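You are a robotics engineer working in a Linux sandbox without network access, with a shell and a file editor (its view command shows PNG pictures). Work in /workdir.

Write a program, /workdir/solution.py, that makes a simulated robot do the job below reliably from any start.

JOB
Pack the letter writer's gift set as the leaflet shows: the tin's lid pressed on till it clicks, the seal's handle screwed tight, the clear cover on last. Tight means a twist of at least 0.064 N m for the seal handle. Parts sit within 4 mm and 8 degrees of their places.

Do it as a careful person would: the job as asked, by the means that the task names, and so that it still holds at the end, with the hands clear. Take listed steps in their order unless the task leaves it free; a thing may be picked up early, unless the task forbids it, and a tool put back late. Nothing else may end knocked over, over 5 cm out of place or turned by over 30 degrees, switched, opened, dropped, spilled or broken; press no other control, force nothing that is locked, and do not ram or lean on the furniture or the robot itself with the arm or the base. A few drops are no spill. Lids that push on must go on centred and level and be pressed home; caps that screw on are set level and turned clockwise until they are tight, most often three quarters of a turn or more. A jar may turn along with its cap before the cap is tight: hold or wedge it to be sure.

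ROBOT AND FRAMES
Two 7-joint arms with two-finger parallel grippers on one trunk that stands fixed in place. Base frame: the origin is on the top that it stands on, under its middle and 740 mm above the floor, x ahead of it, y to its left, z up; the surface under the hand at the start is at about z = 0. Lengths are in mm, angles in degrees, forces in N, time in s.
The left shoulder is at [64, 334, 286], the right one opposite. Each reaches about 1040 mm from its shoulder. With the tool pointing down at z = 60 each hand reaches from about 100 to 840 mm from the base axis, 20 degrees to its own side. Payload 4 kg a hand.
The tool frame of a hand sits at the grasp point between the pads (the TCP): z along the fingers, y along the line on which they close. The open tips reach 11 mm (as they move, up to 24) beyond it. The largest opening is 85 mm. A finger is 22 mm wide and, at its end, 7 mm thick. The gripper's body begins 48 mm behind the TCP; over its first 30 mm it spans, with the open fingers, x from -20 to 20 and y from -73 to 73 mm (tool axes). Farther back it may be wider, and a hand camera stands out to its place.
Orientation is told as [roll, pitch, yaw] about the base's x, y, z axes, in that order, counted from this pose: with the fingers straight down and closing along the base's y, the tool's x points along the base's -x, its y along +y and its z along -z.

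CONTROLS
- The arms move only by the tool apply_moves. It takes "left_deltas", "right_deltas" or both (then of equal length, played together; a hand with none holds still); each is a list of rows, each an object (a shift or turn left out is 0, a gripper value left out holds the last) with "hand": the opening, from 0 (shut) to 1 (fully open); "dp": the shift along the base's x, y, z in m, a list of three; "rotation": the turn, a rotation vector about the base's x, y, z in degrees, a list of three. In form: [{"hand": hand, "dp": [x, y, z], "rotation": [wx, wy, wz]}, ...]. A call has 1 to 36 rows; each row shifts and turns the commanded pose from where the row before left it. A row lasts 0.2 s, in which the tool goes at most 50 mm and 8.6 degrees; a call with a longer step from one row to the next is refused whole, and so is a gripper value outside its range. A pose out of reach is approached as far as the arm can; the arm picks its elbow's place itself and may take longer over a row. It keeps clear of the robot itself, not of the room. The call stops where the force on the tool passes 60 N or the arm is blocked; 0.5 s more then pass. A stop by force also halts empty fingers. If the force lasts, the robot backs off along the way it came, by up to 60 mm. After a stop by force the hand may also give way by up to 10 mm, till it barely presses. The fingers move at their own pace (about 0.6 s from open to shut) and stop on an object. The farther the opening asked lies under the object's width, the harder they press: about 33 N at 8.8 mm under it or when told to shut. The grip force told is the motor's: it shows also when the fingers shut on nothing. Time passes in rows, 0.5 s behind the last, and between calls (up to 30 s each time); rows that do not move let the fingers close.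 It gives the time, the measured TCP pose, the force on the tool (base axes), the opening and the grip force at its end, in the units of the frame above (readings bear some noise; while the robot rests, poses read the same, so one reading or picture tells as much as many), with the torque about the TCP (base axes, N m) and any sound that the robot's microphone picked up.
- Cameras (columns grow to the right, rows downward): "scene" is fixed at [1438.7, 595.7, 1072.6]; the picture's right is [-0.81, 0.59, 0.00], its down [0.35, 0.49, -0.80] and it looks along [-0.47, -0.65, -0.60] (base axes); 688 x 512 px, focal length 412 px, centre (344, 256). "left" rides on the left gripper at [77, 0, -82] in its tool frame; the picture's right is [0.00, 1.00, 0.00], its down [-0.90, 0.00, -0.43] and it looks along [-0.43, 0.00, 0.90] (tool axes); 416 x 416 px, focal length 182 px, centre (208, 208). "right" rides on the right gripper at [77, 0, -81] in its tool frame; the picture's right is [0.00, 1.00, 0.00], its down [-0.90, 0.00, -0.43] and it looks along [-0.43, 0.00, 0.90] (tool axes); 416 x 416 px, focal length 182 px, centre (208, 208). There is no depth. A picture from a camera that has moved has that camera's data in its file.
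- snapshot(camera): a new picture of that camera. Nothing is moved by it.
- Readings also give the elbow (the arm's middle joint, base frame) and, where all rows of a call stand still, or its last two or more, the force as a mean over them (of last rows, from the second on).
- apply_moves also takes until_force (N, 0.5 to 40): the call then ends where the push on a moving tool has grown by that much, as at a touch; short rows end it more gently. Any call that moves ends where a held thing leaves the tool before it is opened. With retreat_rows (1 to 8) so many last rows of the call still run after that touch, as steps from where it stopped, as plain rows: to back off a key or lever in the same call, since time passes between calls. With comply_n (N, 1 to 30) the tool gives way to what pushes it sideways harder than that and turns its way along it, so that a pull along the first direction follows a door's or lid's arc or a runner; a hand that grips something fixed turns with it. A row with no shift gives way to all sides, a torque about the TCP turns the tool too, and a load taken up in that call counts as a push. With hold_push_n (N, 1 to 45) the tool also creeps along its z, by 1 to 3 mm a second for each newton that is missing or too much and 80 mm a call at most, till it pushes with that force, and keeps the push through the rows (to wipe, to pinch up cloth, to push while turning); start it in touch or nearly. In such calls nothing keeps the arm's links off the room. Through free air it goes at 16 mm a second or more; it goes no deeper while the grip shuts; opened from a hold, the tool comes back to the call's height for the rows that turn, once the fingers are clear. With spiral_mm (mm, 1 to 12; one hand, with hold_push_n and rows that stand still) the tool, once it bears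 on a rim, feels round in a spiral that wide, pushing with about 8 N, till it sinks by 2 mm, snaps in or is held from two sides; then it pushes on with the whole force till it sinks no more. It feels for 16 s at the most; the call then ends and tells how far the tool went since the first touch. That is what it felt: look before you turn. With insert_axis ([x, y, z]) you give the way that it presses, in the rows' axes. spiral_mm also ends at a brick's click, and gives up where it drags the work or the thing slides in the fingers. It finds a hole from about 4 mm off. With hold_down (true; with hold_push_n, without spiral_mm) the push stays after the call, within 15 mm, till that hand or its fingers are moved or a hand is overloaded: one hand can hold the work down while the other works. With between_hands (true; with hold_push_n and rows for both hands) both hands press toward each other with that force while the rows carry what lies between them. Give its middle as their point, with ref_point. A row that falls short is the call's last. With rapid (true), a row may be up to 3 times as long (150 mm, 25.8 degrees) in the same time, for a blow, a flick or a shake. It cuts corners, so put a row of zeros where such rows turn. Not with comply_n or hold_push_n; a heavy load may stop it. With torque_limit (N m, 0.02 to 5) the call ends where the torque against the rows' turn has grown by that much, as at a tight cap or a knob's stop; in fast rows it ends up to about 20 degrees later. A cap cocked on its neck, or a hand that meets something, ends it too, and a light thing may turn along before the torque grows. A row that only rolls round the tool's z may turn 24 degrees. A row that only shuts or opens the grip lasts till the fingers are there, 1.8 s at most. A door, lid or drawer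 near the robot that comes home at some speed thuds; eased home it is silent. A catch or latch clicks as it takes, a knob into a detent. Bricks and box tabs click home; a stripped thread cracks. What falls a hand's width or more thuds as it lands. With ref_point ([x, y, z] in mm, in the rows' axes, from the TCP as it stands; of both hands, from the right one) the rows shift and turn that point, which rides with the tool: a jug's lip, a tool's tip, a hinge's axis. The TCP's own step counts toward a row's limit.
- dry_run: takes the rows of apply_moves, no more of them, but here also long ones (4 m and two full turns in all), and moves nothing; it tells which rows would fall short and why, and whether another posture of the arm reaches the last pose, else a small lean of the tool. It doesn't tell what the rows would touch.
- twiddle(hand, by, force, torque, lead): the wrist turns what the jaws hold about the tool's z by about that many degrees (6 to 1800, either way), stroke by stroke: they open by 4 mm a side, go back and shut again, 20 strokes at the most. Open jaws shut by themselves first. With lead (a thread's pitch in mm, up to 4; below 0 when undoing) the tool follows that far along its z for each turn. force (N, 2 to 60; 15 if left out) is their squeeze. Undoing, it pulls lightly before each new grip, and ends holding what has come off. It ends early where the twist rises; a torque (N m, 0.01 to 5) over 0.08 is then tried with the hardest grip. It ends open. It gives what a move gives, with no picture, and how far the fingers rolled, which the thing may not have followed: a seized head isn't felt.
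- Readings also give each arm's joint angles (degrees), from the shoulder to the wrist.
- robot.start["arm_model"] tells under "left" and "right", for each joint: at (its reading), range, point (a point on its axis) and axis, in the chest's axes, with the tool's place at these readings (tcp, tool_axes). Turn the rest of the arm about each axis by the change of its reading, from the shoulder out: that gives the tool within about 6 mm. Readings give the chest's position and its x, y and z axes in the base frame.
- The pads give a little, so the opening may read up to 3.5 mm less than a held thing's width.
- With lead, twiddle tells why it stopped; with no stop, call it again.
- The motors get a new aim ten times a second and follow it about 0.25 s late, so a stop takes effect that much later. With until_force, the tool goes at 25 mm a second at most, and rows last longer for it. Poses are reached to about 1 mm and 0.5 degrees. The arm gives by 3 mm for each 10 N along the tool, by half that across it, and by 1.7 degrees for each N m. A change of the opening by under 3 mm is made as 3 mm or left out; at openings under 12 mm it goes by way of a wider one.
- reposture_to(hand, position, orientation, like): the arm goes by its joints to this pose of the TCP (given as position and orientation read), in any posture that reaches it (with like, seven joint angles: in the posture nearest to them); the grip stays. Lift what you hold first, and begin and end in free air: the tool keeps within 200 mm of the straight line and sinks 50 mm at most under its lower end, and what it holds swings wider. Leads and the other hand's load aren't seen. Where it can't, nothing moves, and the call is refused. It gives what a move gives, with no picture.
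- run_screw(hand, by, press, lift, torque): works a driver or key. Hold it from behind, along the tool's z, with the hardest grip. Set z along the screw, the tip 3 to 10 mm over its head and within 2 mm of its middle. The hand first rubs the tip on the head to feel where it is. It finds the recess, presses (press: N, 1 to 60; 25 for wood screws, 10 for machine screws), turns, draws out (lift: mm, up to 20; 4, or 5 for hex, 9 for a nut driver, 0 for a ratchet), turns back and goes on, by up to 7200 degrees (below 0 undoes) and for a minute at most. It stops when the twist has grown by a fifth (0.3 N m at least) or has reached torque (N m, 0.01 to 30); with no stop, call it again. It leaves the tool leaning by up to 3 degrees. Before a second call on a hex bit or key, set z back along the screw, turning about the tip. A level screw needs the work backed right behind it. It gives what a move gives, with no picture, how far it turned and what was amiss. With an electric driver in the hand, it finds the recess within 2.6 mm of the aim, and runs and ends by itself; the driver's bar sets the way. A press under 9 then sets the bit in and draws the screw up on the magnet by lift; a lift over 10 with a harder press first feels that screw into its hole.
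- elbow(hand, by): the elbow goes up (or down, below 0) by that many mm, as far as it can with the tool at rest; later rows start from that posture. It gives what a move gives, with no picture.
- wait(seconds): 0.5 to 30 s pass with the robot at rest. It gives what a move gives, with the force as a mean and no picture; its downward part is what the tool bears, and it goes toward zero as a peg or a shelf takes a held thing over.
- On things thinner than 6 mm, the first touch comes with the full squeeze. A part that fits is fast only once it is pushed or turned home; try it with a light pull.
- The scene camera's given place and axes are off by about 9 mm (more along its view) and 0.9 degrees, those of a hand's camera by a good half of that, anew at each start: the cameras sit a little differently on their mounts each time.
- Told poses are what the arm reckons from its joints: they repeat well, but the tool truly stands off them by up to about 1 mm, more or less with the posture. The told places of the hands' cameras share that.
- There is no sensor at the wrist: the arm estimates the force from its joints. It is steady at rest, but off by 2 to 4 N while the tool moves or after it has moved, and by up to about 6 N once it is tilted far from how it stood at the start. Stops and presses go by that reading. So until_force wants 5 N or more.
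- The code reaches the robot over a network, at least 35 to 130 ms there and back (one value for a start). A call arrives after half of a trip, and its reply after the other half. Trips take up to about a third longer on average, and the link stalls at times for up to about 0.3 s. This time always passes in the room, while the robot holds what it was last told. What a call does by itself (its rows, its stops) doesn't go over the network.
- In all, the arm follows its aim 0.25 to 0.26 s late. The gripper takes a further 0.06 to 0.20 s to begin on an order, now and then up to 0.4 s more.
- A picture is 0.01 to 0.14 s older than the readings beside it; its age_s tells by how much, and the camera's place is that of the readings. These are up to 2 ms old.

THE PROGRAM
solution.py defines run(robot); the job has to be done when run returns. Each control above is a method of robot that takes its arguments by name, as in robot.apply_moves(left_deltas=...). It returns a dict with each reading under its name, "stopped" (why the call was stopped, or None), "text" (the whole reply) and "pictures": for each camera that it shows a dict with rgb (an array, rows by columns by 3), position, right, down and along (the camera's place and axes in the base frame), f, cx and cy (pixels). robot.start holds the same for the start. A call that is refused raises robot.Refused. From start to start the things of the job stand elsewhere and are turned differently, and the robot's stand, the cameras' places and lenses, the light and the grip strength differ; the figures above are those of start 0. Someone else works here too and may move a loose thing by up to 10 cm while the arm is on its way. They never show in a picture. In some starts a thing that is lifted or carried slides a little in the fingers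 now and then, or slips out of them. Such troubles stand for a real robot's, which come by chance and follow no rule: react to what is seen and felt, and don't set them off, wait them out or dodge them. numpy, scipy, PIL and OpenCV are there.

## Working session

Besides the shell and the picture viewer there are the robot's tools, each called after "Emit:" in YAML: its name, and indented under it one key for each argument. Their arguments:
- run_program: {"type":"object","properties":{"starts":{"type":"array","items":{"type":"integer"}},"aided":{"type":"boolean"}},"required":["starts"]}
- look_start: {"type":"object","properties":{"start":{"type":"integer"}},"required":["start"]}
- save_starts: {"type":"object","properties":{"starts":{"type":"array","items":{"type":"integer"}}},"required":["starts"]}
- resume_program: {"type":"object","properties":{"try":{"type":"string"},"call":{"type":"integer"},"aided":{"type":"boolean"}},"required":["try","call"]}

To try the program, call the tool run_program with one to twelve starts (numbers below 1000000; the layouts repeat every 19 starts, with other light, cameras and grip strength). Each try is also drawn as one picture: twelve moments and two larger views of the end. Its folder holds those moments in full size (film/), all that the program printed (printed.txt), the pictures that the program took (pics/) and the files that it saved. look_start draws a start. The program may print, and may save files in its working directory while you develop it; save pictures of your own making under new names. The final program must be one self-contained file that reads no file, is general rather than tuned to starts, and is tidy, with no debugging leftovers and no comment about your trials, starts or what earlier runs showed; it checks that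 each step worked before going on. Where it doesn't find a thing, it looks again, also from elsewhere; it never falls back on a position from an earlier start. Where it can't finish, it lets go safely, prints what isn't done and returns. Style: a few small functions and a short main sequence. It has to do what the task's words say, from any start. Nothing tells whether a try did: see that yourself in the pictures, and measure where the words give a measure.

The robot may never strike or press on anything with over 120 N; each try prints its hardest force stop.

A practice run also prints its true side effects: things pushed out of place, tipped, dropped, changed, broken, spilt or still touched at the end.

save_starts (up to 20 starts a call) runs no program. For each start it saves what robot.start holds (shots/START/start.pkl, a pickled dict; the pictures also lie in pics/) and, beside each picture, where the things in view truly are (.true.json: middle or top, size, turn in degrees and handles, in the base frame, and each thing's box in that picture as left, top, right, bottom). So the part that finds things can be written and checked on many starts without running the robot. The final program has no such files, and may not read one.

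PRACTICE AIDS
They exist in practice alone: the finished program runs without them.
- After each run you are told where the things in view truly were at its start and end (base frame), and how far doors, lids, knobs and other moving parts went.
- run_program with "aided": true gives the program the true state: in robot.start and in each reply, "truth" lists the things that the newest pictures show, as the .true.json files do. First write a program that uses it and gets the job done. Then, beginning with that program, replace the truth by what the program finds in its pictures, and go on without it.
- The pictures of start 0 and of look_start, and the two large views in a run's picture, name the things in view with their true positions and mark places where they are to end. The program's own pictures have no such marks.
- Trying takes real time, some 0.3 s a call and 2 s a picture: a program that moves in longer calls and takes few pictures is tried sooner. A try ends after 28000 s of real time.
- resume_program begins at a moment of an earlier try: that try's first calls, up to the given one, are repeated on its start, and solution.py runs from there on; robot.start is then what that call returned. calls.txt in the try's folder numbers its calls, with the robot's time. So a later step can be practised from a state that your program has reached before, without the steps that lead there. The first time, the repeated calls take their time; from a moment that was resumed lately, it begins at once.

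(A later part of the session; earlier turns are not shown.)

View /workdir/pics/a.png

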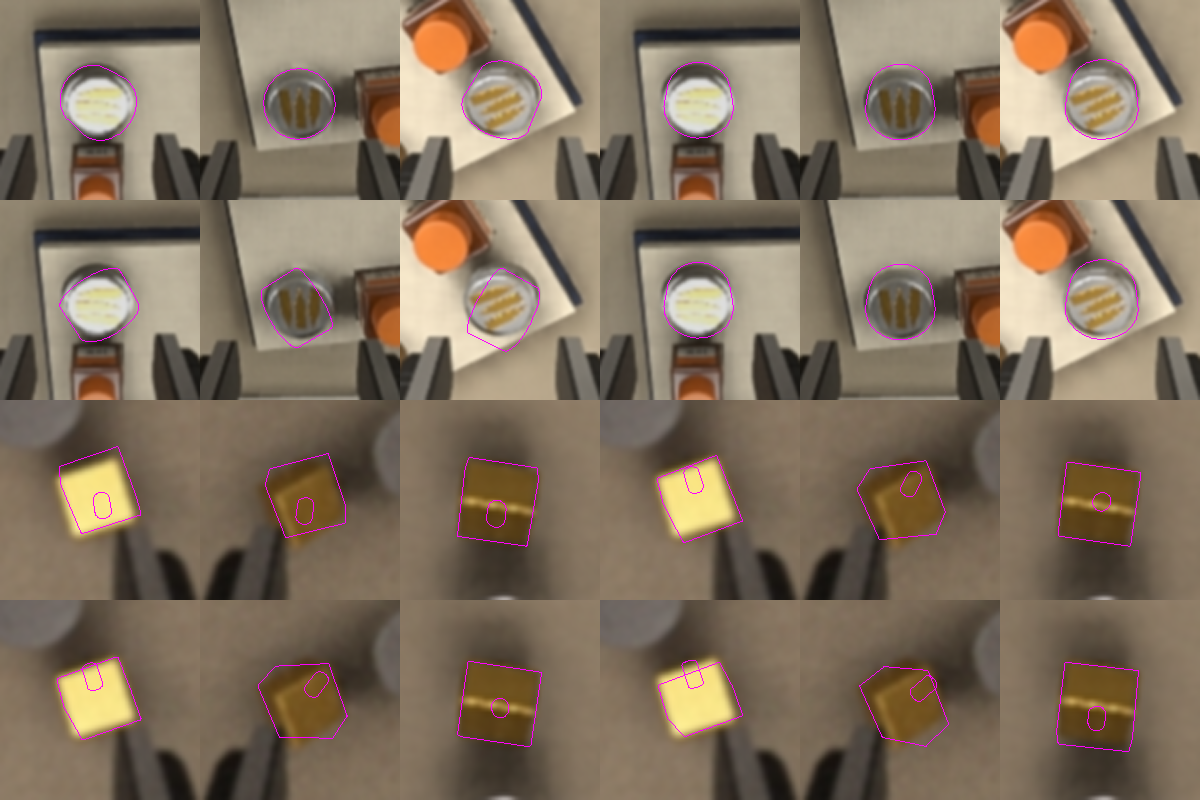

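```bash
cd /workdir/dev; ls; cat build.sh; cat main.py; cat stress.py; wc -l p*.py
```

```text
R.txt
__pycache__
ba.pkl
ba.py
base.py
brief.sh
build.sh
data.py
ed.py
ev.sh
falls.pkl
falls.py
falls2.pkl
leaf.py
lib.py
m1.py
m2.py
main.py
mech.py
mk2.py
mkfalls.py
ms.py
old
p0_geom.py
p1_set.py
p2_hand.py
p3_view.py
p4_parts.py
p5_plan.py
p6_job.py
rec.py
sheet.py
show.py
stats.py
stress.py
t1.py
t10.py
t11.py
t12.py
t13.py
t14.py
t15.py
t16.py
t17.py
t18.py
t19.py
t2.py
t20.py
t21.py
t22.py
t23.py
t24.py
t25.py
t26.py
t27.py
t3.py
t30.py
t31.py
t32.py
t33.py
t34.py
t35.py
t36.py
t37.py
t4.py
t5.py
t6.py
t7.py
t8.py
t9.py
trays.pkl
u.py
x1.py
x2.py
cd /workdir/dev; cat p0_geom.py p1_set.py p2_hand.py p3_view.py $(ls p4_*.py 2>/dev/null) p5_plan.py p6_job.py > lib.py
(cat lib.py; echo "import sys; sys.path.insert(0,'/workdir/dev')"; cat $1) > ../solution.py
python3 -c "import ast;ast.parse(open('/workdir/solution.py').read())"

import rec as _rec, traceback as _tb, time as _time
_log=_rec.log; _R={}
def _err(part,pose=None):
    t=_R['r'].truth.get(part.name); pose=part.pose if pose is None else pose
    if t is None or pose is None: return None
    d=part.middle(pose)-np.array(t['centre']); sh=part.shape; a=0
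    if t['tilt']<20 and sh.turns: a=wrap((heading(pose[:,0])-t['yaw']-(90 if sh in (STICK,COVER) else 0))*sh.turns)/sh.turns
    return np.r_[d,a].round(1).tolist(), t['tilt']
def _true(b,p):
    t=_R['r'].truth.get(p.name)
    return t and ('true',apply(inv(b.tray),t['centre']).round(0).tolist(),t['tilt'],'fit tilt',p.pose is not None and round(tilt(p.pose)))
def _wrap(name,after=None,tag=None):
    f=globals()[name]
    def g(*a,**k):
        r=_R['r']; old=r.tag
        if tag: r.tag=tag
        try: out=f(*a,**k)
        finally: r.tag=old
        if after: after(out,*a,**k)
        return out
    globals()[name]=g
_wrap('calibrate',lambda o,b,h:_log('CAL',h.side,h.mount.round(2),b.tray[:2,3].round(2),round(heading(b.tray[:,0]),2),0),'cal')
_wrap('survey',lambda o,b,ps:_log('SEARCH',*[f'\n     {p.name} {_err(p)}' for p in ps]),'survey')
_wrap('look_round',None,'round')
_wrap('find_fallen',lambda o,b,p,v,c:_log('SEARCH ;',p.name,'ROUND',len(v),np.round(c).tolist(),_err(p),_true(b,p),p.pose is not None and p.is_settled()))
_wrap('plan_move',lambda o,b,p,*a,**k:_log('PLAN',p.name,*((o.hand.side,'w',o.width,round(o.span),'direct',o.direct,tool_angles(o.grasp).round(0),o.grasp[:3,3].round(1)) if o else ['NONE'])))
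_wrap('look_closely',lambda o,b,pl:_log('   close',_err(pl.part)),'close')
_wrap('is_still_there',lambda o,b,h,p:_log('   still',o,_err(p)),'sighted')
_wrap('pick',lambda o,b,pl:_log('   hold',pl.hand.load.hold[:3,3].round(1)))
_wrap('refit_tray',lambda o,b,v,*a:_log('   tray',o,b.tray[:2,3].round(1).tolist(),round(heading(b.tray[:,0]),1),'load',v.hand.load and _err(v.hand.load.part)))
_wrap('insert',None,'above')
_wrap('sits_in_place',lambda o,b,h,p:_log('   SITS',p.name,o,_err(p)),'placed')
_like=Sight.likeness
def _likeness(s,pose,*a,**k):
    out=_like(s,pose,*a,**k)
    if _R['r'].tag in('sighted','placed'): _log('   like',round(out,2),'shown',round(s.shown(pose),2))
    return out
Sight.likeness=_likeness
_feel=Hand.feel
def _f(s,pose):
    out=_feel(s,pose); _log('   felt',(s.pose-pose)[:3,3].round(1)); return out
Hand.feel=_f
_print=print
def print(*a): _print(*a); _log('PRINT',*a)
_run=run
def run(robot):
    _R['r']=_rec.Rec(robot)
    try: _run(_R['r'])
    except Exception: _log(_tb.format_exc()); raise

# practice only: opens the fingers on the way now and then, to exercise the recovery
import random as _random
_S={'rng':None,'on':False,'count':{}}
_carry=carry
def carry(bench,hand,target):
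    if _S['rng'] is None: _S['rng']=_random.Random(int(abs(bench.tray[0,3])*1000)+int(_time.time()))
    n=hand.load.part.name; c=_S['count']
    _S['on']=c.get(n,0)<1 and _S['rng'].random()<CHANCE(hand.load.part) and bench.beside_tray(target[:3,3])<0
    if _S['on']: c[n]=c.get(n,0)+1; _S['bench']=bench
    try: _carry(bench,hand,target)
    finally: _S['on']=False
_call=Hand.call
def _c(s,control,**kw):
    k=s.side+'_deltas'
    if _S['on'] and k in kw and s.load:
        rows=kw[k]; P=(s.pose@s.load.hold)[:3,3]+np.cumsum([r['dp'] for r in rows],axis=0)*1000
        near=[i for i,p in enumerate(P) if _S['bench'].beside_tray(p)<(110 if s.load.part.shape is COVER else 20)]
        if near:
            i=_S['rng'].choice(near); _S['on']=False
            rows=[dict(r) for r in rows[:i+2]]
            for r in rows[i:]: r['hand']=(s.load.width+5)/85
            _log('PRINT DROP',s.load.part.name,apply(inv(_S['bench'].tray),P[i]).round(0))
            rep=dict(s.robot.apply_moves(**{k:rows})); s.read(rep); s.aim=s.pose
            load=s.load; load.part.pose=s.pose@load.hold; load.part.lose(); s.load=None; s.grip(load.width+6)
            raise Trouble('dropped on purpose')
    return _call(s,control,**kw)
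Hand.call=_c
CHANCE=lambda p:{STICK:.5,BOTTLE:.6,ROLL:.6,COVER:0.8}.get(p.shape,.8)
  115 p0_geom.py
  176 p1_set.py
  194 p2_hand.py
  218 p3_view.py
  229 p4_parts.py
  229 p5_plan.py
  317 p6_job.py
 1478 total
```

```bash
cd /workdir/dev; cat p0_geom.py p1_set.py p2_hand.py
```

```text
"""Packs the letter writer's gift set as its leaflet shows.

Lengths are in mm, angles in degrees; a pose is a 4x4 matrix in the base frame.
The tray's frame has x toward its front (away from the leaflet) and its origin on the table.
"""
import itertools
import re
from contextlib import suppress
from dataclasses import dataclass, field, replace
from functools import cache, cached_property

import cv2
import numpy as np
from scipy.ndimage import maximum_filter1d
from scipy.spatial.transform import Rotation


# ---------------------------------------------------------------- geometry

def frame(x=0.0, y=0.0, z=0.0, yaw=0.0, pitch=0.0, roll=0.0):
    pose = np.eye(4)
    pose[:3, :3] = Rotation.from_euler("xyz", [roll, pitch, yaw], degrees=True).as_matrix()
    pose[:3, 3] = x, y, z
    return pose


DOWN = np.diag([-1.0, 1.0, -1.0, 1.0])
inv = np.linalg.inv


def apply(pose, points):
    return np.asarray(points, float) @ pose[:3, :3].T + pose[:3, 3]


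def shifted(pose, x=0.0, y=0.0, z=0.0):
    return frame(x, y, z) @ pose


def at_height(pose, z):
    return shifted(pose, z=z - pose[2, 3])


def nudged(pose, change):
    """The pose after a shift and a turn (rotation vector) in its own axes."""
    step = np.eye(4)
    step[:3, :3] = Rotation.from_rotvec(change[3:6], degrees=True).as_matrix()
    step[:3, 3] = change[:3]
    return pose @ step


def wrap(angle):
    return (angle + 180.0) % 360.0 - 180.0


def heading(vector):
    return np.degrees(np.arctan2(vector[1], vector[0]))


def gap(a, b):
    return np.linalg.norm(a[:2, 3] - b[:2, 3])


def tilt(pose):
    return np.degrees(np.arccos(np.clip(pose[2, 2], -1.0, 1.0)))


def tool_angles(pose):
    """Yaw, pitch and roll of a tool pose, as the robot tells them."""
    x, y, z = (pose @ DOWN)[:3, :3].T
    return np.array([heading(x), -np.degrees(np.arcsin(np.clip(x[2], -1.0, 1.0))), heading([z[2], y[2]])])


def between(start, goal, share):
    """The pose that lies a share of the way from start to goal."""
    change = inv(start) @ goal
    return nudged(start, share * np.r_[change[:3, 3], Rotation.from_matrix(change[:3, :3]).as_rotvec(degrees=True)])


def unit(vectors):
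    return vectors / np.maximum(np.linalg.norm(vectors, axis=-1, keepdims=True), 1e-9)


def ring(radius, z, count=24):
    angle = np.arange(count) * 2 * np.pi / count
    return np.c_[radius * np.cos(angle), radius * np.sin(angle), np.full(count, float(z))]


def lathe(*profile):
    """Corner points of a convex turned solid, given as (radius, height) pairs."""
    return np.vstack([ring(radius, z) for radius, z in profile])


def block(length, width, height, bevel=0.0):
    """Corner points of a box with rounded edges that stands on z = 0."""
    signs = np.array(list(itertools.product((-1, 1), repeat=3)))
    ball = np.array([v for v in itertools.product((0, 1), repeat=3) if any(v)], float)
    ball *= bevel / np.linalg.norm(ball, axis=1, keepdims=True)
    corner = np.array([length, width, height]) / 2 - bevel + ball
    return np.unique((signs[:, None] * corner).reshape(-1, 3), axis=0) + [0, 0, height / 2]


def lattice(*axes):
    return np.stack(np.meshgrid(*axes, indexing="ij"), -1).reshape(-1, len(axes)).astype(float)


def solve(misses, start, tolerance, stiffness, rounds=3):
    """Robust least squares; stiffness draws each unknown toward zero."""
    values, stiffness = np.array(start, float), np.square(stiffness) * np.ones(len(start))
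    for _ in range(rounds):
        miss = misses(values)
        slopes = np.array([misses(values + 0.01 * axis) - miss for axis in np.eye(len(values))]) / 0.01
        weighted = slopes / (1 + (miss / tolerance) ** 2)
        values -= np.linalg.solve(weighted @ slopes.T + np.diag(stiffness), weighted @ miss + stiffness * values)
    return values, misses(values)



# ---------------------------------------------------------------- the gift set

TRAY_SIZE, TRAY_TOP, POCKET_FLOOR = (150.0, 230.0), 20.0, 12.0
BOTTLE_POCKETS = [(-45.0, -88.0 + 42.0 * i) for i in range(4)]
STICK_POCKETS = [(30.0, -98.0 + 29.0 * i) for i in range(4)]
TIN_POCKET, DIE_POCKET, POST = (-45.0, 86.0), (30.0, 28.0), (35.0, 84.0)
LEAFLET_SIZE, LEAFLET_LEAN = (420.0, 297.0), 27.5
WORK_AREA = (-340.0, -480.0), (290.0, 560.0)        # corners in the tray's frame

# Ranges of hue, saturation and value in a picture that is evened out to TABLE_COLOUR.
TABLE_COLOUR = np.array([1.0, 0.89, 0.72])
COLOURS = {
    "table": (29, 43, 0.235, 0.37, 0.4, 1.35),
    "red": (345, 371, 0.36, 1, 0, 9),
    "pink": (340, 376, 0.17, 0.45, 0.7, 9),
    "orange": (14, 28, 0.5, 1, 1.0, 9),
    "amber": (14, 28, 0.62, 1, 0.4, 9),
    "brown": (13, 29, 0.34, 1, 0, 1.0),
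    "gold": (35, 50, 0.52, 1, 0, 9),
    "nib": (34, 66, 0.41, 1, 0, 9),
    "glint": (44, 66, 0.1, 1, 1.3, 9),
    "green": (62, 146, 0.12, 1, 0, 1.3),
    "teal": (146, 200, 0.15, 1, 0, 9),
    "blue": (205, 256, 0.1, 1, 0, 9),
    "purple": (257, 320, 0.12, 1, 0, 9),
    "black": (0, 360, 0, 0.24, 0, 0.68),
    "steel": (0, 360, 0, 0.22, 0.5, 9),
    "white": (20, 66, 0, 0.23, 1.1, 9),
}


@dataclass(eq=False)
class Shape:
    solids: list        # convex pieces as corner points; the part stands on z = 0
    size: tuple         # length, width, height
    turns: int          # how often it looks the same in a full turn; 0 if it is round
    widths: tuple       # between the fingers, across y and across x; one value for a round grip
    pinch: float        # height of the fingertips over its foot
    slack: float        # stopped farther over its place than this, it has caught on a rim
    waist: float = 0.0  # where on its axis it is taken when it lies; 0 if that makes no difference
    rests: tuple = (0,)     # tilts at which it lies still, the usual one first
    hole: float = 0.0   # radius of its bore
    clear: tuple = ()   # pieces that no picture shows

    @cached_property
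    def bulk(self):
        """The middle of what pictures show of it."""
        return np.vstack(self.solids).mean(0)


STICK = Shape([block(70, 15, 15, 1.0)], (70, 15, 15), 2, (15, 70), 6.5, 2.0)
BOTTLE = Shape([block(30, 30, 30, 3.0), lathe((11, 30), (11, 45), (10, 46))], (30, 30, 46), 4, (30, 30), 15, 3.5,
               waist=19, rests=(0, 90))
DIE = Shape([block(24, 24, 14, 0.5), lathe((3, 14), (3, 23))], (24, 24, 24), 4, (24, 24), 6.5, 2.0,
            waist=8, rests=(0, 90, 141))
TIN = Shape([lathe((18.7, 0), (18.7, 21))], (38, 38, 22), 0, (38,), 10, 3.5, waist=10.5, rests=(0, 90, 180))
LID = Shape([lathe((19.7, 0), (19.7, 9), (19, 10))], (40, 40, 10), 0, (40,), 2, 7.0)
HANDLE = Shape([lathe((9.5, 0), (9.5, 10)), lathe((7.5, 10), (7.5, 14)), lathe((7.5, 14), (12, 24), (12, 35), (6, 41))],
               (24, 24, 41), 0, (24,), 20, 2.0, waist=28.5, rests=(84, 0))
ROLL = Shape([lathe((21, 0), (21, 15))], (42, 42, 15), 0, (42,), 3, 6.0, waist=8, rests=(0, 90), hole=16.0)
COVER = Shape([block(155.2, 15.8, 0.4) + [0, 0, 67.3], lathe((11, 68), (12.9, 79), (12.9, 89), (11.5, 90.5))],
              (158, 238, 91), 2, (26,), 72, 5.0, clear=(block(158, 238, 68),))


@dataclass(eq=False)
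class Part:
    name: str
    shape: Shape
    marks: list         # groups of colours of which one shows: the last group from all sides, the others from above
    colours: tuple      # its other colours
    place: tuple        # of its foot, in the tray's frame
    pose: np.ndarray = None
    last_seen: np.ndarray = None
    packed: bool = False
    failed: list = field(default_factory=list)      # plans that went wrong

    def lose(self):
        self.last_seen, self.pose = self.last_seen if self.pose is None else self.middle(), None

    def all_colours(self):
        return [*self.colours, *itertools.chain(*self.marks)]

    def solids(self, pose=None):
        return [apply(self.pose if pose is None else pose, solid) for solid in (*self.shape.solids, *self.shape.clear)]

    def middle(self, pose=None):
        return apply(self.pose if pose is None else pose, [0, 0, self.shape.size[2] / 2])

    def centred(self, pose, spot):
        """The pose, shifted so that the part's bulk is at a spot."""
        return shifted(pose, *(spot - apply(pose, self.shape.bulk)))

    def on_table(self, pose):
        """The pose, raised or lowered so that the part touches the table."""
        return shifted(pose, z=-np.vstack(self.solids(pose))[:, 2].min())

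    def lies(self):
        return self.shape.waist > 0 and tilt(self.pose) > 30

    def is_settled(self):
        """Whether it rests on the table alone, as it would stay by itself."""
        return min(abs(tilt(self.pose) - rest) for rest in self.shape.rests) < 1 and np.allclose(
            self.pose, self.on_table(self.pose), atol=0.3)


def gift_set():
    """The parts in the leaflet's order."""
    brass, glass = ("gold", "glint"), ("black", "steel")
    parts = [Part(f"{colour} wax stick", STICK, [(colour,)], (), (*pocket, POCKET_FLOOR))
             for colour, pocket in zip(("red", "gold", "purple", "white"), STICK_POCKETS)]
    inks = (("blue",), glass), (("green",), glass), (("black",), glass), (("orange", "amber"), ("brown", "steel"))
    parts += [Part(f"{ink[0]} ink bottle", BOTTLE, [ink], colours, (*pocket, POCKET_FLOOR))
              for (ink, colours), pocket in zip(inks, BOTTLE_POCKETS)]
    parts += [Part("nib tin", TIN, [("nib", "glint"), ("steel",)], (), (*TIN_POCKET, POCKET_FLOOR)),
              Part("seal die", DIE, [brass], (), (*DIE_POCKET, POCKET_FLOOR)),
              Part("tin lid", LID, [("red",)], ("brown",), (*TIN_POCKET, 29.0)),
              Part("seal handle", HANDLE, [("brown",)], brass, (*DIE_POCKET, 31.0))]
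    parts += [Part(f"{name} tape roll", ROLL, [(colour,)], (), (*POST, TRAY_TOP + 15.0 * i))
              for i, (name, colour) in enumerate((("teal", "teal"), ("pink", "pink"), ("yellow", "gold")))]
    return parts + [Part("clear cover", COVER, [brass], ("red", "pink"), (0.0, 0.0, 8.0))]


@dataclass
class Bench:
    """What is known about the table and the things on it."""
    hands: list
    parts: list = field(default_factory=gift_set)
    tray: np.ndarray = None
    leaflet: np.ndarray = None      # on its lower edge, z up along the sheet

    def known(self):
        return [part for part in self.parts if part.pose is not None]

    def missing(self):
        return [part for part in self.parts if part.pose is None]

    def beneath(self, part):
        """The parts that this one is put on."""
        return [other for other in self.parts if other.place[:2] == part.place[:2] and other.place < part.place]

    def place(self, part):
        return self.tray @ frame(*part.place)

    def beside_tray(self, point):
        """How far a point lies outside the tray's outline."""
        return np.max(np.abs(apply(inv(self.tray), point)[:2]) - np.divide(TRAY_SIZE, 2))

    def in_work_area(self, point):
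        local = apply(inv(self.tray), point)[:2]
        return np.array_equal(local, np.clip(local, *WORK_AREA))

    def move_tray(self, pose):
        for part in self.parts:
            if part.packed:
                part.pose = pose @ inv(self.tray) @ part.pose
        self.tray = pose

    def tray_solid(self):
        return apply(self.tray, block(TRAY_SIZE[0] + 8, TRAY_SIZE[1] + 8, TRAY_TOP))

    def post_solid(self):
        return apply(self.tray @ frame(*POST), lathe((14, TRAY_TOP), (14, 62)))

    def fixtures(self):
        """Convex solids round the camera mast, the arms' feet and the leaflet, which stands like a tent."""
        solids = [lathe((52, 0), (52, 45)), lathe((20, 0), (20, 800)), block(186, 54, 47) + [-17, 0, 45]]
        solids += [lathe((50, 0), (50, 340)) + [*hand.shoulder[:2], 0] for hand in self.hands]
        if self.leaflet is not None:
            width, height = LEAFLET_SIZE
            backward = -0.61 * unit(self.leaflet[:3, 0] * [1, 1, 0])
            for up in np.arange(0, height, 5.0):
                front = apply(self.leaflet, lattice([2], (-width / 2 - 2, width / 2 + 2), [up]))
                solids.append(np.vstack([front, front + (height + 10 - up) * backward]) + [0, 0, 5])
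        return solids

# ---------------------------------------------------------------- the hands

FULL_OPENING, CAMERA_AHEAD = 85.0, 77.0
UPPER_ARM, FOREARM, WRIST_TO_TCP = 420.8, 314.3, 309.5
BRISK, CAREFUL, CREEPING = 46.0, 22.0, 3.5      # mm in a row


class Trouble(Exception):
    """A step went wrong; the caller looks again and decides what to do."""


def tip_reach(opening):
    """How far the fingertips stand beyond the TCP."""
    return np.sqrt(57.0 ** 2 - (opening / 2 - 5.4) ** 2) - 32.4


@cache
def finger_points(opening):
    """Points on the two fingers and their links, in the tool's frame."""
    tip, inner = tip_reach(opening), opening / 2
    sections = [(tip - back, 11.0, inner, inner + thick)
                for back, thick in ((0, 7), (6, 7), (12, 7.5), (19, 9), (25, 13), (31, 17), (38, 21))]
    sections += [(tip - 48, 19.0, inner, inner + 28), (-38.0, 20.0, inner / 2, 44 + opening / 3)]
    return np.vstack([lattice(np.linspace(-x, x, 5), side * np.linspace(near, far, 3), [z])
                      for z, x, near, far in sections for side in (-1, 1)])


BODY_POINTS = np.vstack([lattice((-20, 0, 20), np.linspace(-73, 73, 11), (-48, -78)),
                         *[ring(radius, -back, 16) for radius, back in ((38, 72), (42, 105), (47, 150),
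                                                                        (48, 200), (48, 250), (50, 310))],
                         lattice((45, 60, 80, 100), (-25, 0, 25), (-68, -90, -115))])


@dataclass
class Load:
    part: Part
    width: float
    hold: np.ndarray        # the part's pose in the tool's frame


def stepped(poses, step):
    """The way through the poses, with one pose for each row."""
    way = poses[:1]
    for start, goal in zip(poses, poses[1:]):
        turn = np.degrees(Rotation.from_matrix((inv(start) @ goal)[:3, :3]).magnitude())
        count = int(np.ceil(max(np.linalg.norm((goal - start)[:3, 3]) / (step + 2), turn / 8.2, 1)))
        way += [between(start, goal, (i + 1) / count) for i in range(count)]
    return way


class Hand:
    """One arm with its gripper and camera."""

    def __init__(self, robot, side):
        self.robot, self.side = robot, side
        model = robot.start["arm_model"][side]
        self.shoulder = np.array([*model["point"][0][:2], robot.start["chest position"][2]])
        self.spin = -np.sign(np.dot(model["axis"][6], np.array(model["tool_axes"])[2]))
        self.home = self.from_polar(400.0, 20.0 * np.sign(self.shoulder[1]), 340.0, 0.0)
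        self.mount, self.table_colour, self.tray_colour = np.zeros(6), None, None
        self.jaws, self.load, self.clicked = FULL_OPENING, None, False
        self.read(robot.start)
        self.aim = self.pose

    def wrist(self, pose):
        return apply(pose, [0, 0, -WRIST_TO_TCP]) - self.shoulder

    def polar(self, pose):
        """The wrist's distance and bearing from the shoulder, the height, the last joint's turn, pitch and roll."""
        wrist, (yaw, pitch, roll) = self.wrist(pose), tool_angles(pose)
        near = self.last_joint if pose is self.aim else 0.0
        turn = near + wrap(yaw - heading(wrist) - 180.0 - near)
        return np.array([np.hypot(*wrist[:2]), heading(wrist), pose[2, 3], turn, pitch, roll])

    def from_polar(self, radius, bearing, z, turn, pitch=0.0, roll=0.0):
        axes = frame(yaw=bearing + 180.0 + turn, pitch=pitch, roll=roll) @ DOWN
        wrist = apply(frame(*self.shoulder, bearing), [radius, 0, 0])
        return shifted(axes, *(wrist + WRIST_TO_TCP * axes[:3, 2])[:2], z)

    def swing(self, start, goal, bulge, step):
        """Poses that take the wrist round the shoulder, farther out by bulge halfway."""
        first, last = self.polar(start), self.polar(goal)

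        def poses(count):
            return [self.from_polar(*(first + share * (last - first) + np.sin(np.pi * share) * bulge * np.eye(6)[0]))
                    for share in np.linspace(0, 1, count + 1)]
        return poses(int(np.ceil(8 * max(np.max([gap(a, b) for a, b in itertools.pairwise(poses(8))]) / step,
                                         np.linalg.norm((last - first)[3:] + [(last - first)[1], 0, 0]) / 64, 0.1))))

    def reaches(self, pose):
        """Whether the arm gets to a pose, and keeps off the camera mast."""
        wrist = self.wrist(pose)
        along = np.clip(-self.shoulder[:2] @ wrist[:2] / (wrist[:2] @ wrist[:2]), 0, 1)
        return (245 < np.linalg.norm(wrist) < 725 and np.hypot(*wrist[:2]) > 150
                and np.hypot(*(self.shoulder + along * wrist)[:2]) > 95)

    def strain(self, pose):
        """How awkward a tool pose is for the arm; infinite where it can't be had."""
        wrist, turn = self.wrist(pose), abs(self.polar(pose)[3])
        if turn > 155 or not self.reaches(pose):
            return np.inf
        reach, inward = np.linalg.norm(wrist), max(-unit(wrist[:2]) @ pose[:2, 2], 0)
        return (turn / 100) ** 4 + (max(reach - 600, 0) / 70) ** 2 + (max(340 - reach, 0) / 60) ** 2 + 12 * inward ** 4

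    def hull(self, pose, opening):
        """Points on the fingers, the gripper's body and the forearm."""
        wrist = self.wrist(pose)
        reach = np.linalg.norm(wrist)
        bend = np.arccos(np.clip((FOREARM ** 2 + reach ** 2 - UPPER_ARM ** 2) / (2 * FOREARM * reach), -1, 1))
        rise = bend - np.arcsin(wrist[2] / reach)
        to_elbow = np.r_[-np.cos(rise) * unit(wrist[:2]), np.sin(rise)]
        forearm = [self.shoulder + wrist + length * to_elbow + ring(55, -40, 8) for length in (60, 130, 200)]
        return np.vstack([apply(pose, finger_points(round(opening))), apply(pose, BODY_POINTS) - [0, 0, 5], *forearm])

    def read(self, reply):
        roll, pitch, yaw = reply[f"{self.side}_orientation"]
        self.pose = frame(*reply[f"{self.side}_position"], yaw, pitch, roll) @ DOWN
        self.opening = reply[f"{self.side}_opening"]
        self.last_joint = self.spin * reply[f"{self.side}_joint angles"][6]

    def call(self, control, **arguments):
        """Uses a control that moves the arm, and follows the hand and its load; returns the reply."""
        try:
            reply = getattr(self.robot, control)(**arguments)
        except self.robot.Refused as refusal:
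            raise Trouble(f"the {self.side} hand refused: {refusal}") from refusal
        self.read(reply)
        self.clicked |= any(sound in reply["text"].partition("heard")[2] for sound in ("snap", "click"))
        if reply["stopped"] or np.linalg.norm((self.pose - self.aim)[:3, 3]) > 15:
            self.aim = self.pose
        if load := self.load:
            load.part.pose = self.pose @ load.hold
            if reply[f"{self.side}_gripper_force"] < 5 or "left the tool" in reply["text"]:
                load.part.lose()
                self.load = None
                self.grip(load.width + 6)
                raise Trouble("it slipped out of the fingers")
        return reply

    def rows(self, way):
        """Rows along the way, in whole tenths so that no rounding error adds up."""
        rows, position, axes = [], way[0][:3, 3], Rotation.from_matrix(way[0][:3, :3])
        for pose in way[1:]:
            shift = np.round(pose[:3, 3] - position, 1)
            turn = np.round((Rotation.from_matrix(pose[:3, :3]) * axes.inv()).as_rotvec(degrees=True), 1)
            position, axes = position + shift, Rotation.from_rotvec(turn, degrees=True) * axes
            rows.append({"hand": self.jaws / FULL_OPENING, "dp": (shift / 1000).tolist(), "rotation": turn.tolist()})
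        return {f"{self.side}_deltas": rows}

    def play(self, poses, step=BRISK, **options):
        """Moves through the poses; returns why it stopped, or None."""
        way = stepped([self.aim, *poses], step)
        for first in range(0, len(way) - 1, 36):
            piece = way[first:first + 37]
            self.aim = piece[-1]
            stopped = self.call("apply_moves", **self.rows(piece), **options)["stopped"]
            if stopped:
                return stopped
        return None

    def move(self, *poses):
        """Moves through free air, and makes sure of getting there."""
        for way in (poses, poses[-1:], poses[-1:]):
            stopped = self.play(way, CAREFUL if self.load else BRISK)
            miss = np.linalg.norm((self.pose - poses[-1])[:3, 3])
            if stopped or miss > 15:
                break
            if miss < 2.5:
                self.aim = between(self.aim, self.pose, 0.4)
                return
        self.aim = self.pose
        raise Trouble(f"the {self.side} hand did not get there ({stopped or 'it fell short'})")

    def feel(self, pose):
        """Creeps to a pose, or until it touches; returns how far over it the tool stays."""
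        self.play([pose], CREEPING, until_force=7.0)
        self.aim = at_height(self.pose, self.aim[2, 3])
        return self.pose[2, 3] - pose[2, 3]

    def grip(self, opening):
        self.jaws = float(np.clip(opening, 0.0, FULL_OPENING))
        self.play([self.aim])

    def can_follow(self, poses):
        way = [self.aim, *poses[::-len(poses) // 35][::-1]]
        try:
            return "every row is in reach" in self.robot.dry_run(**self.rows(way))["text"]
        except self.robot.Refused:
            return False

    def look(self):
        return View(self.robot.snapshot(camera=self.side)["pictures"][self.side], self)
```

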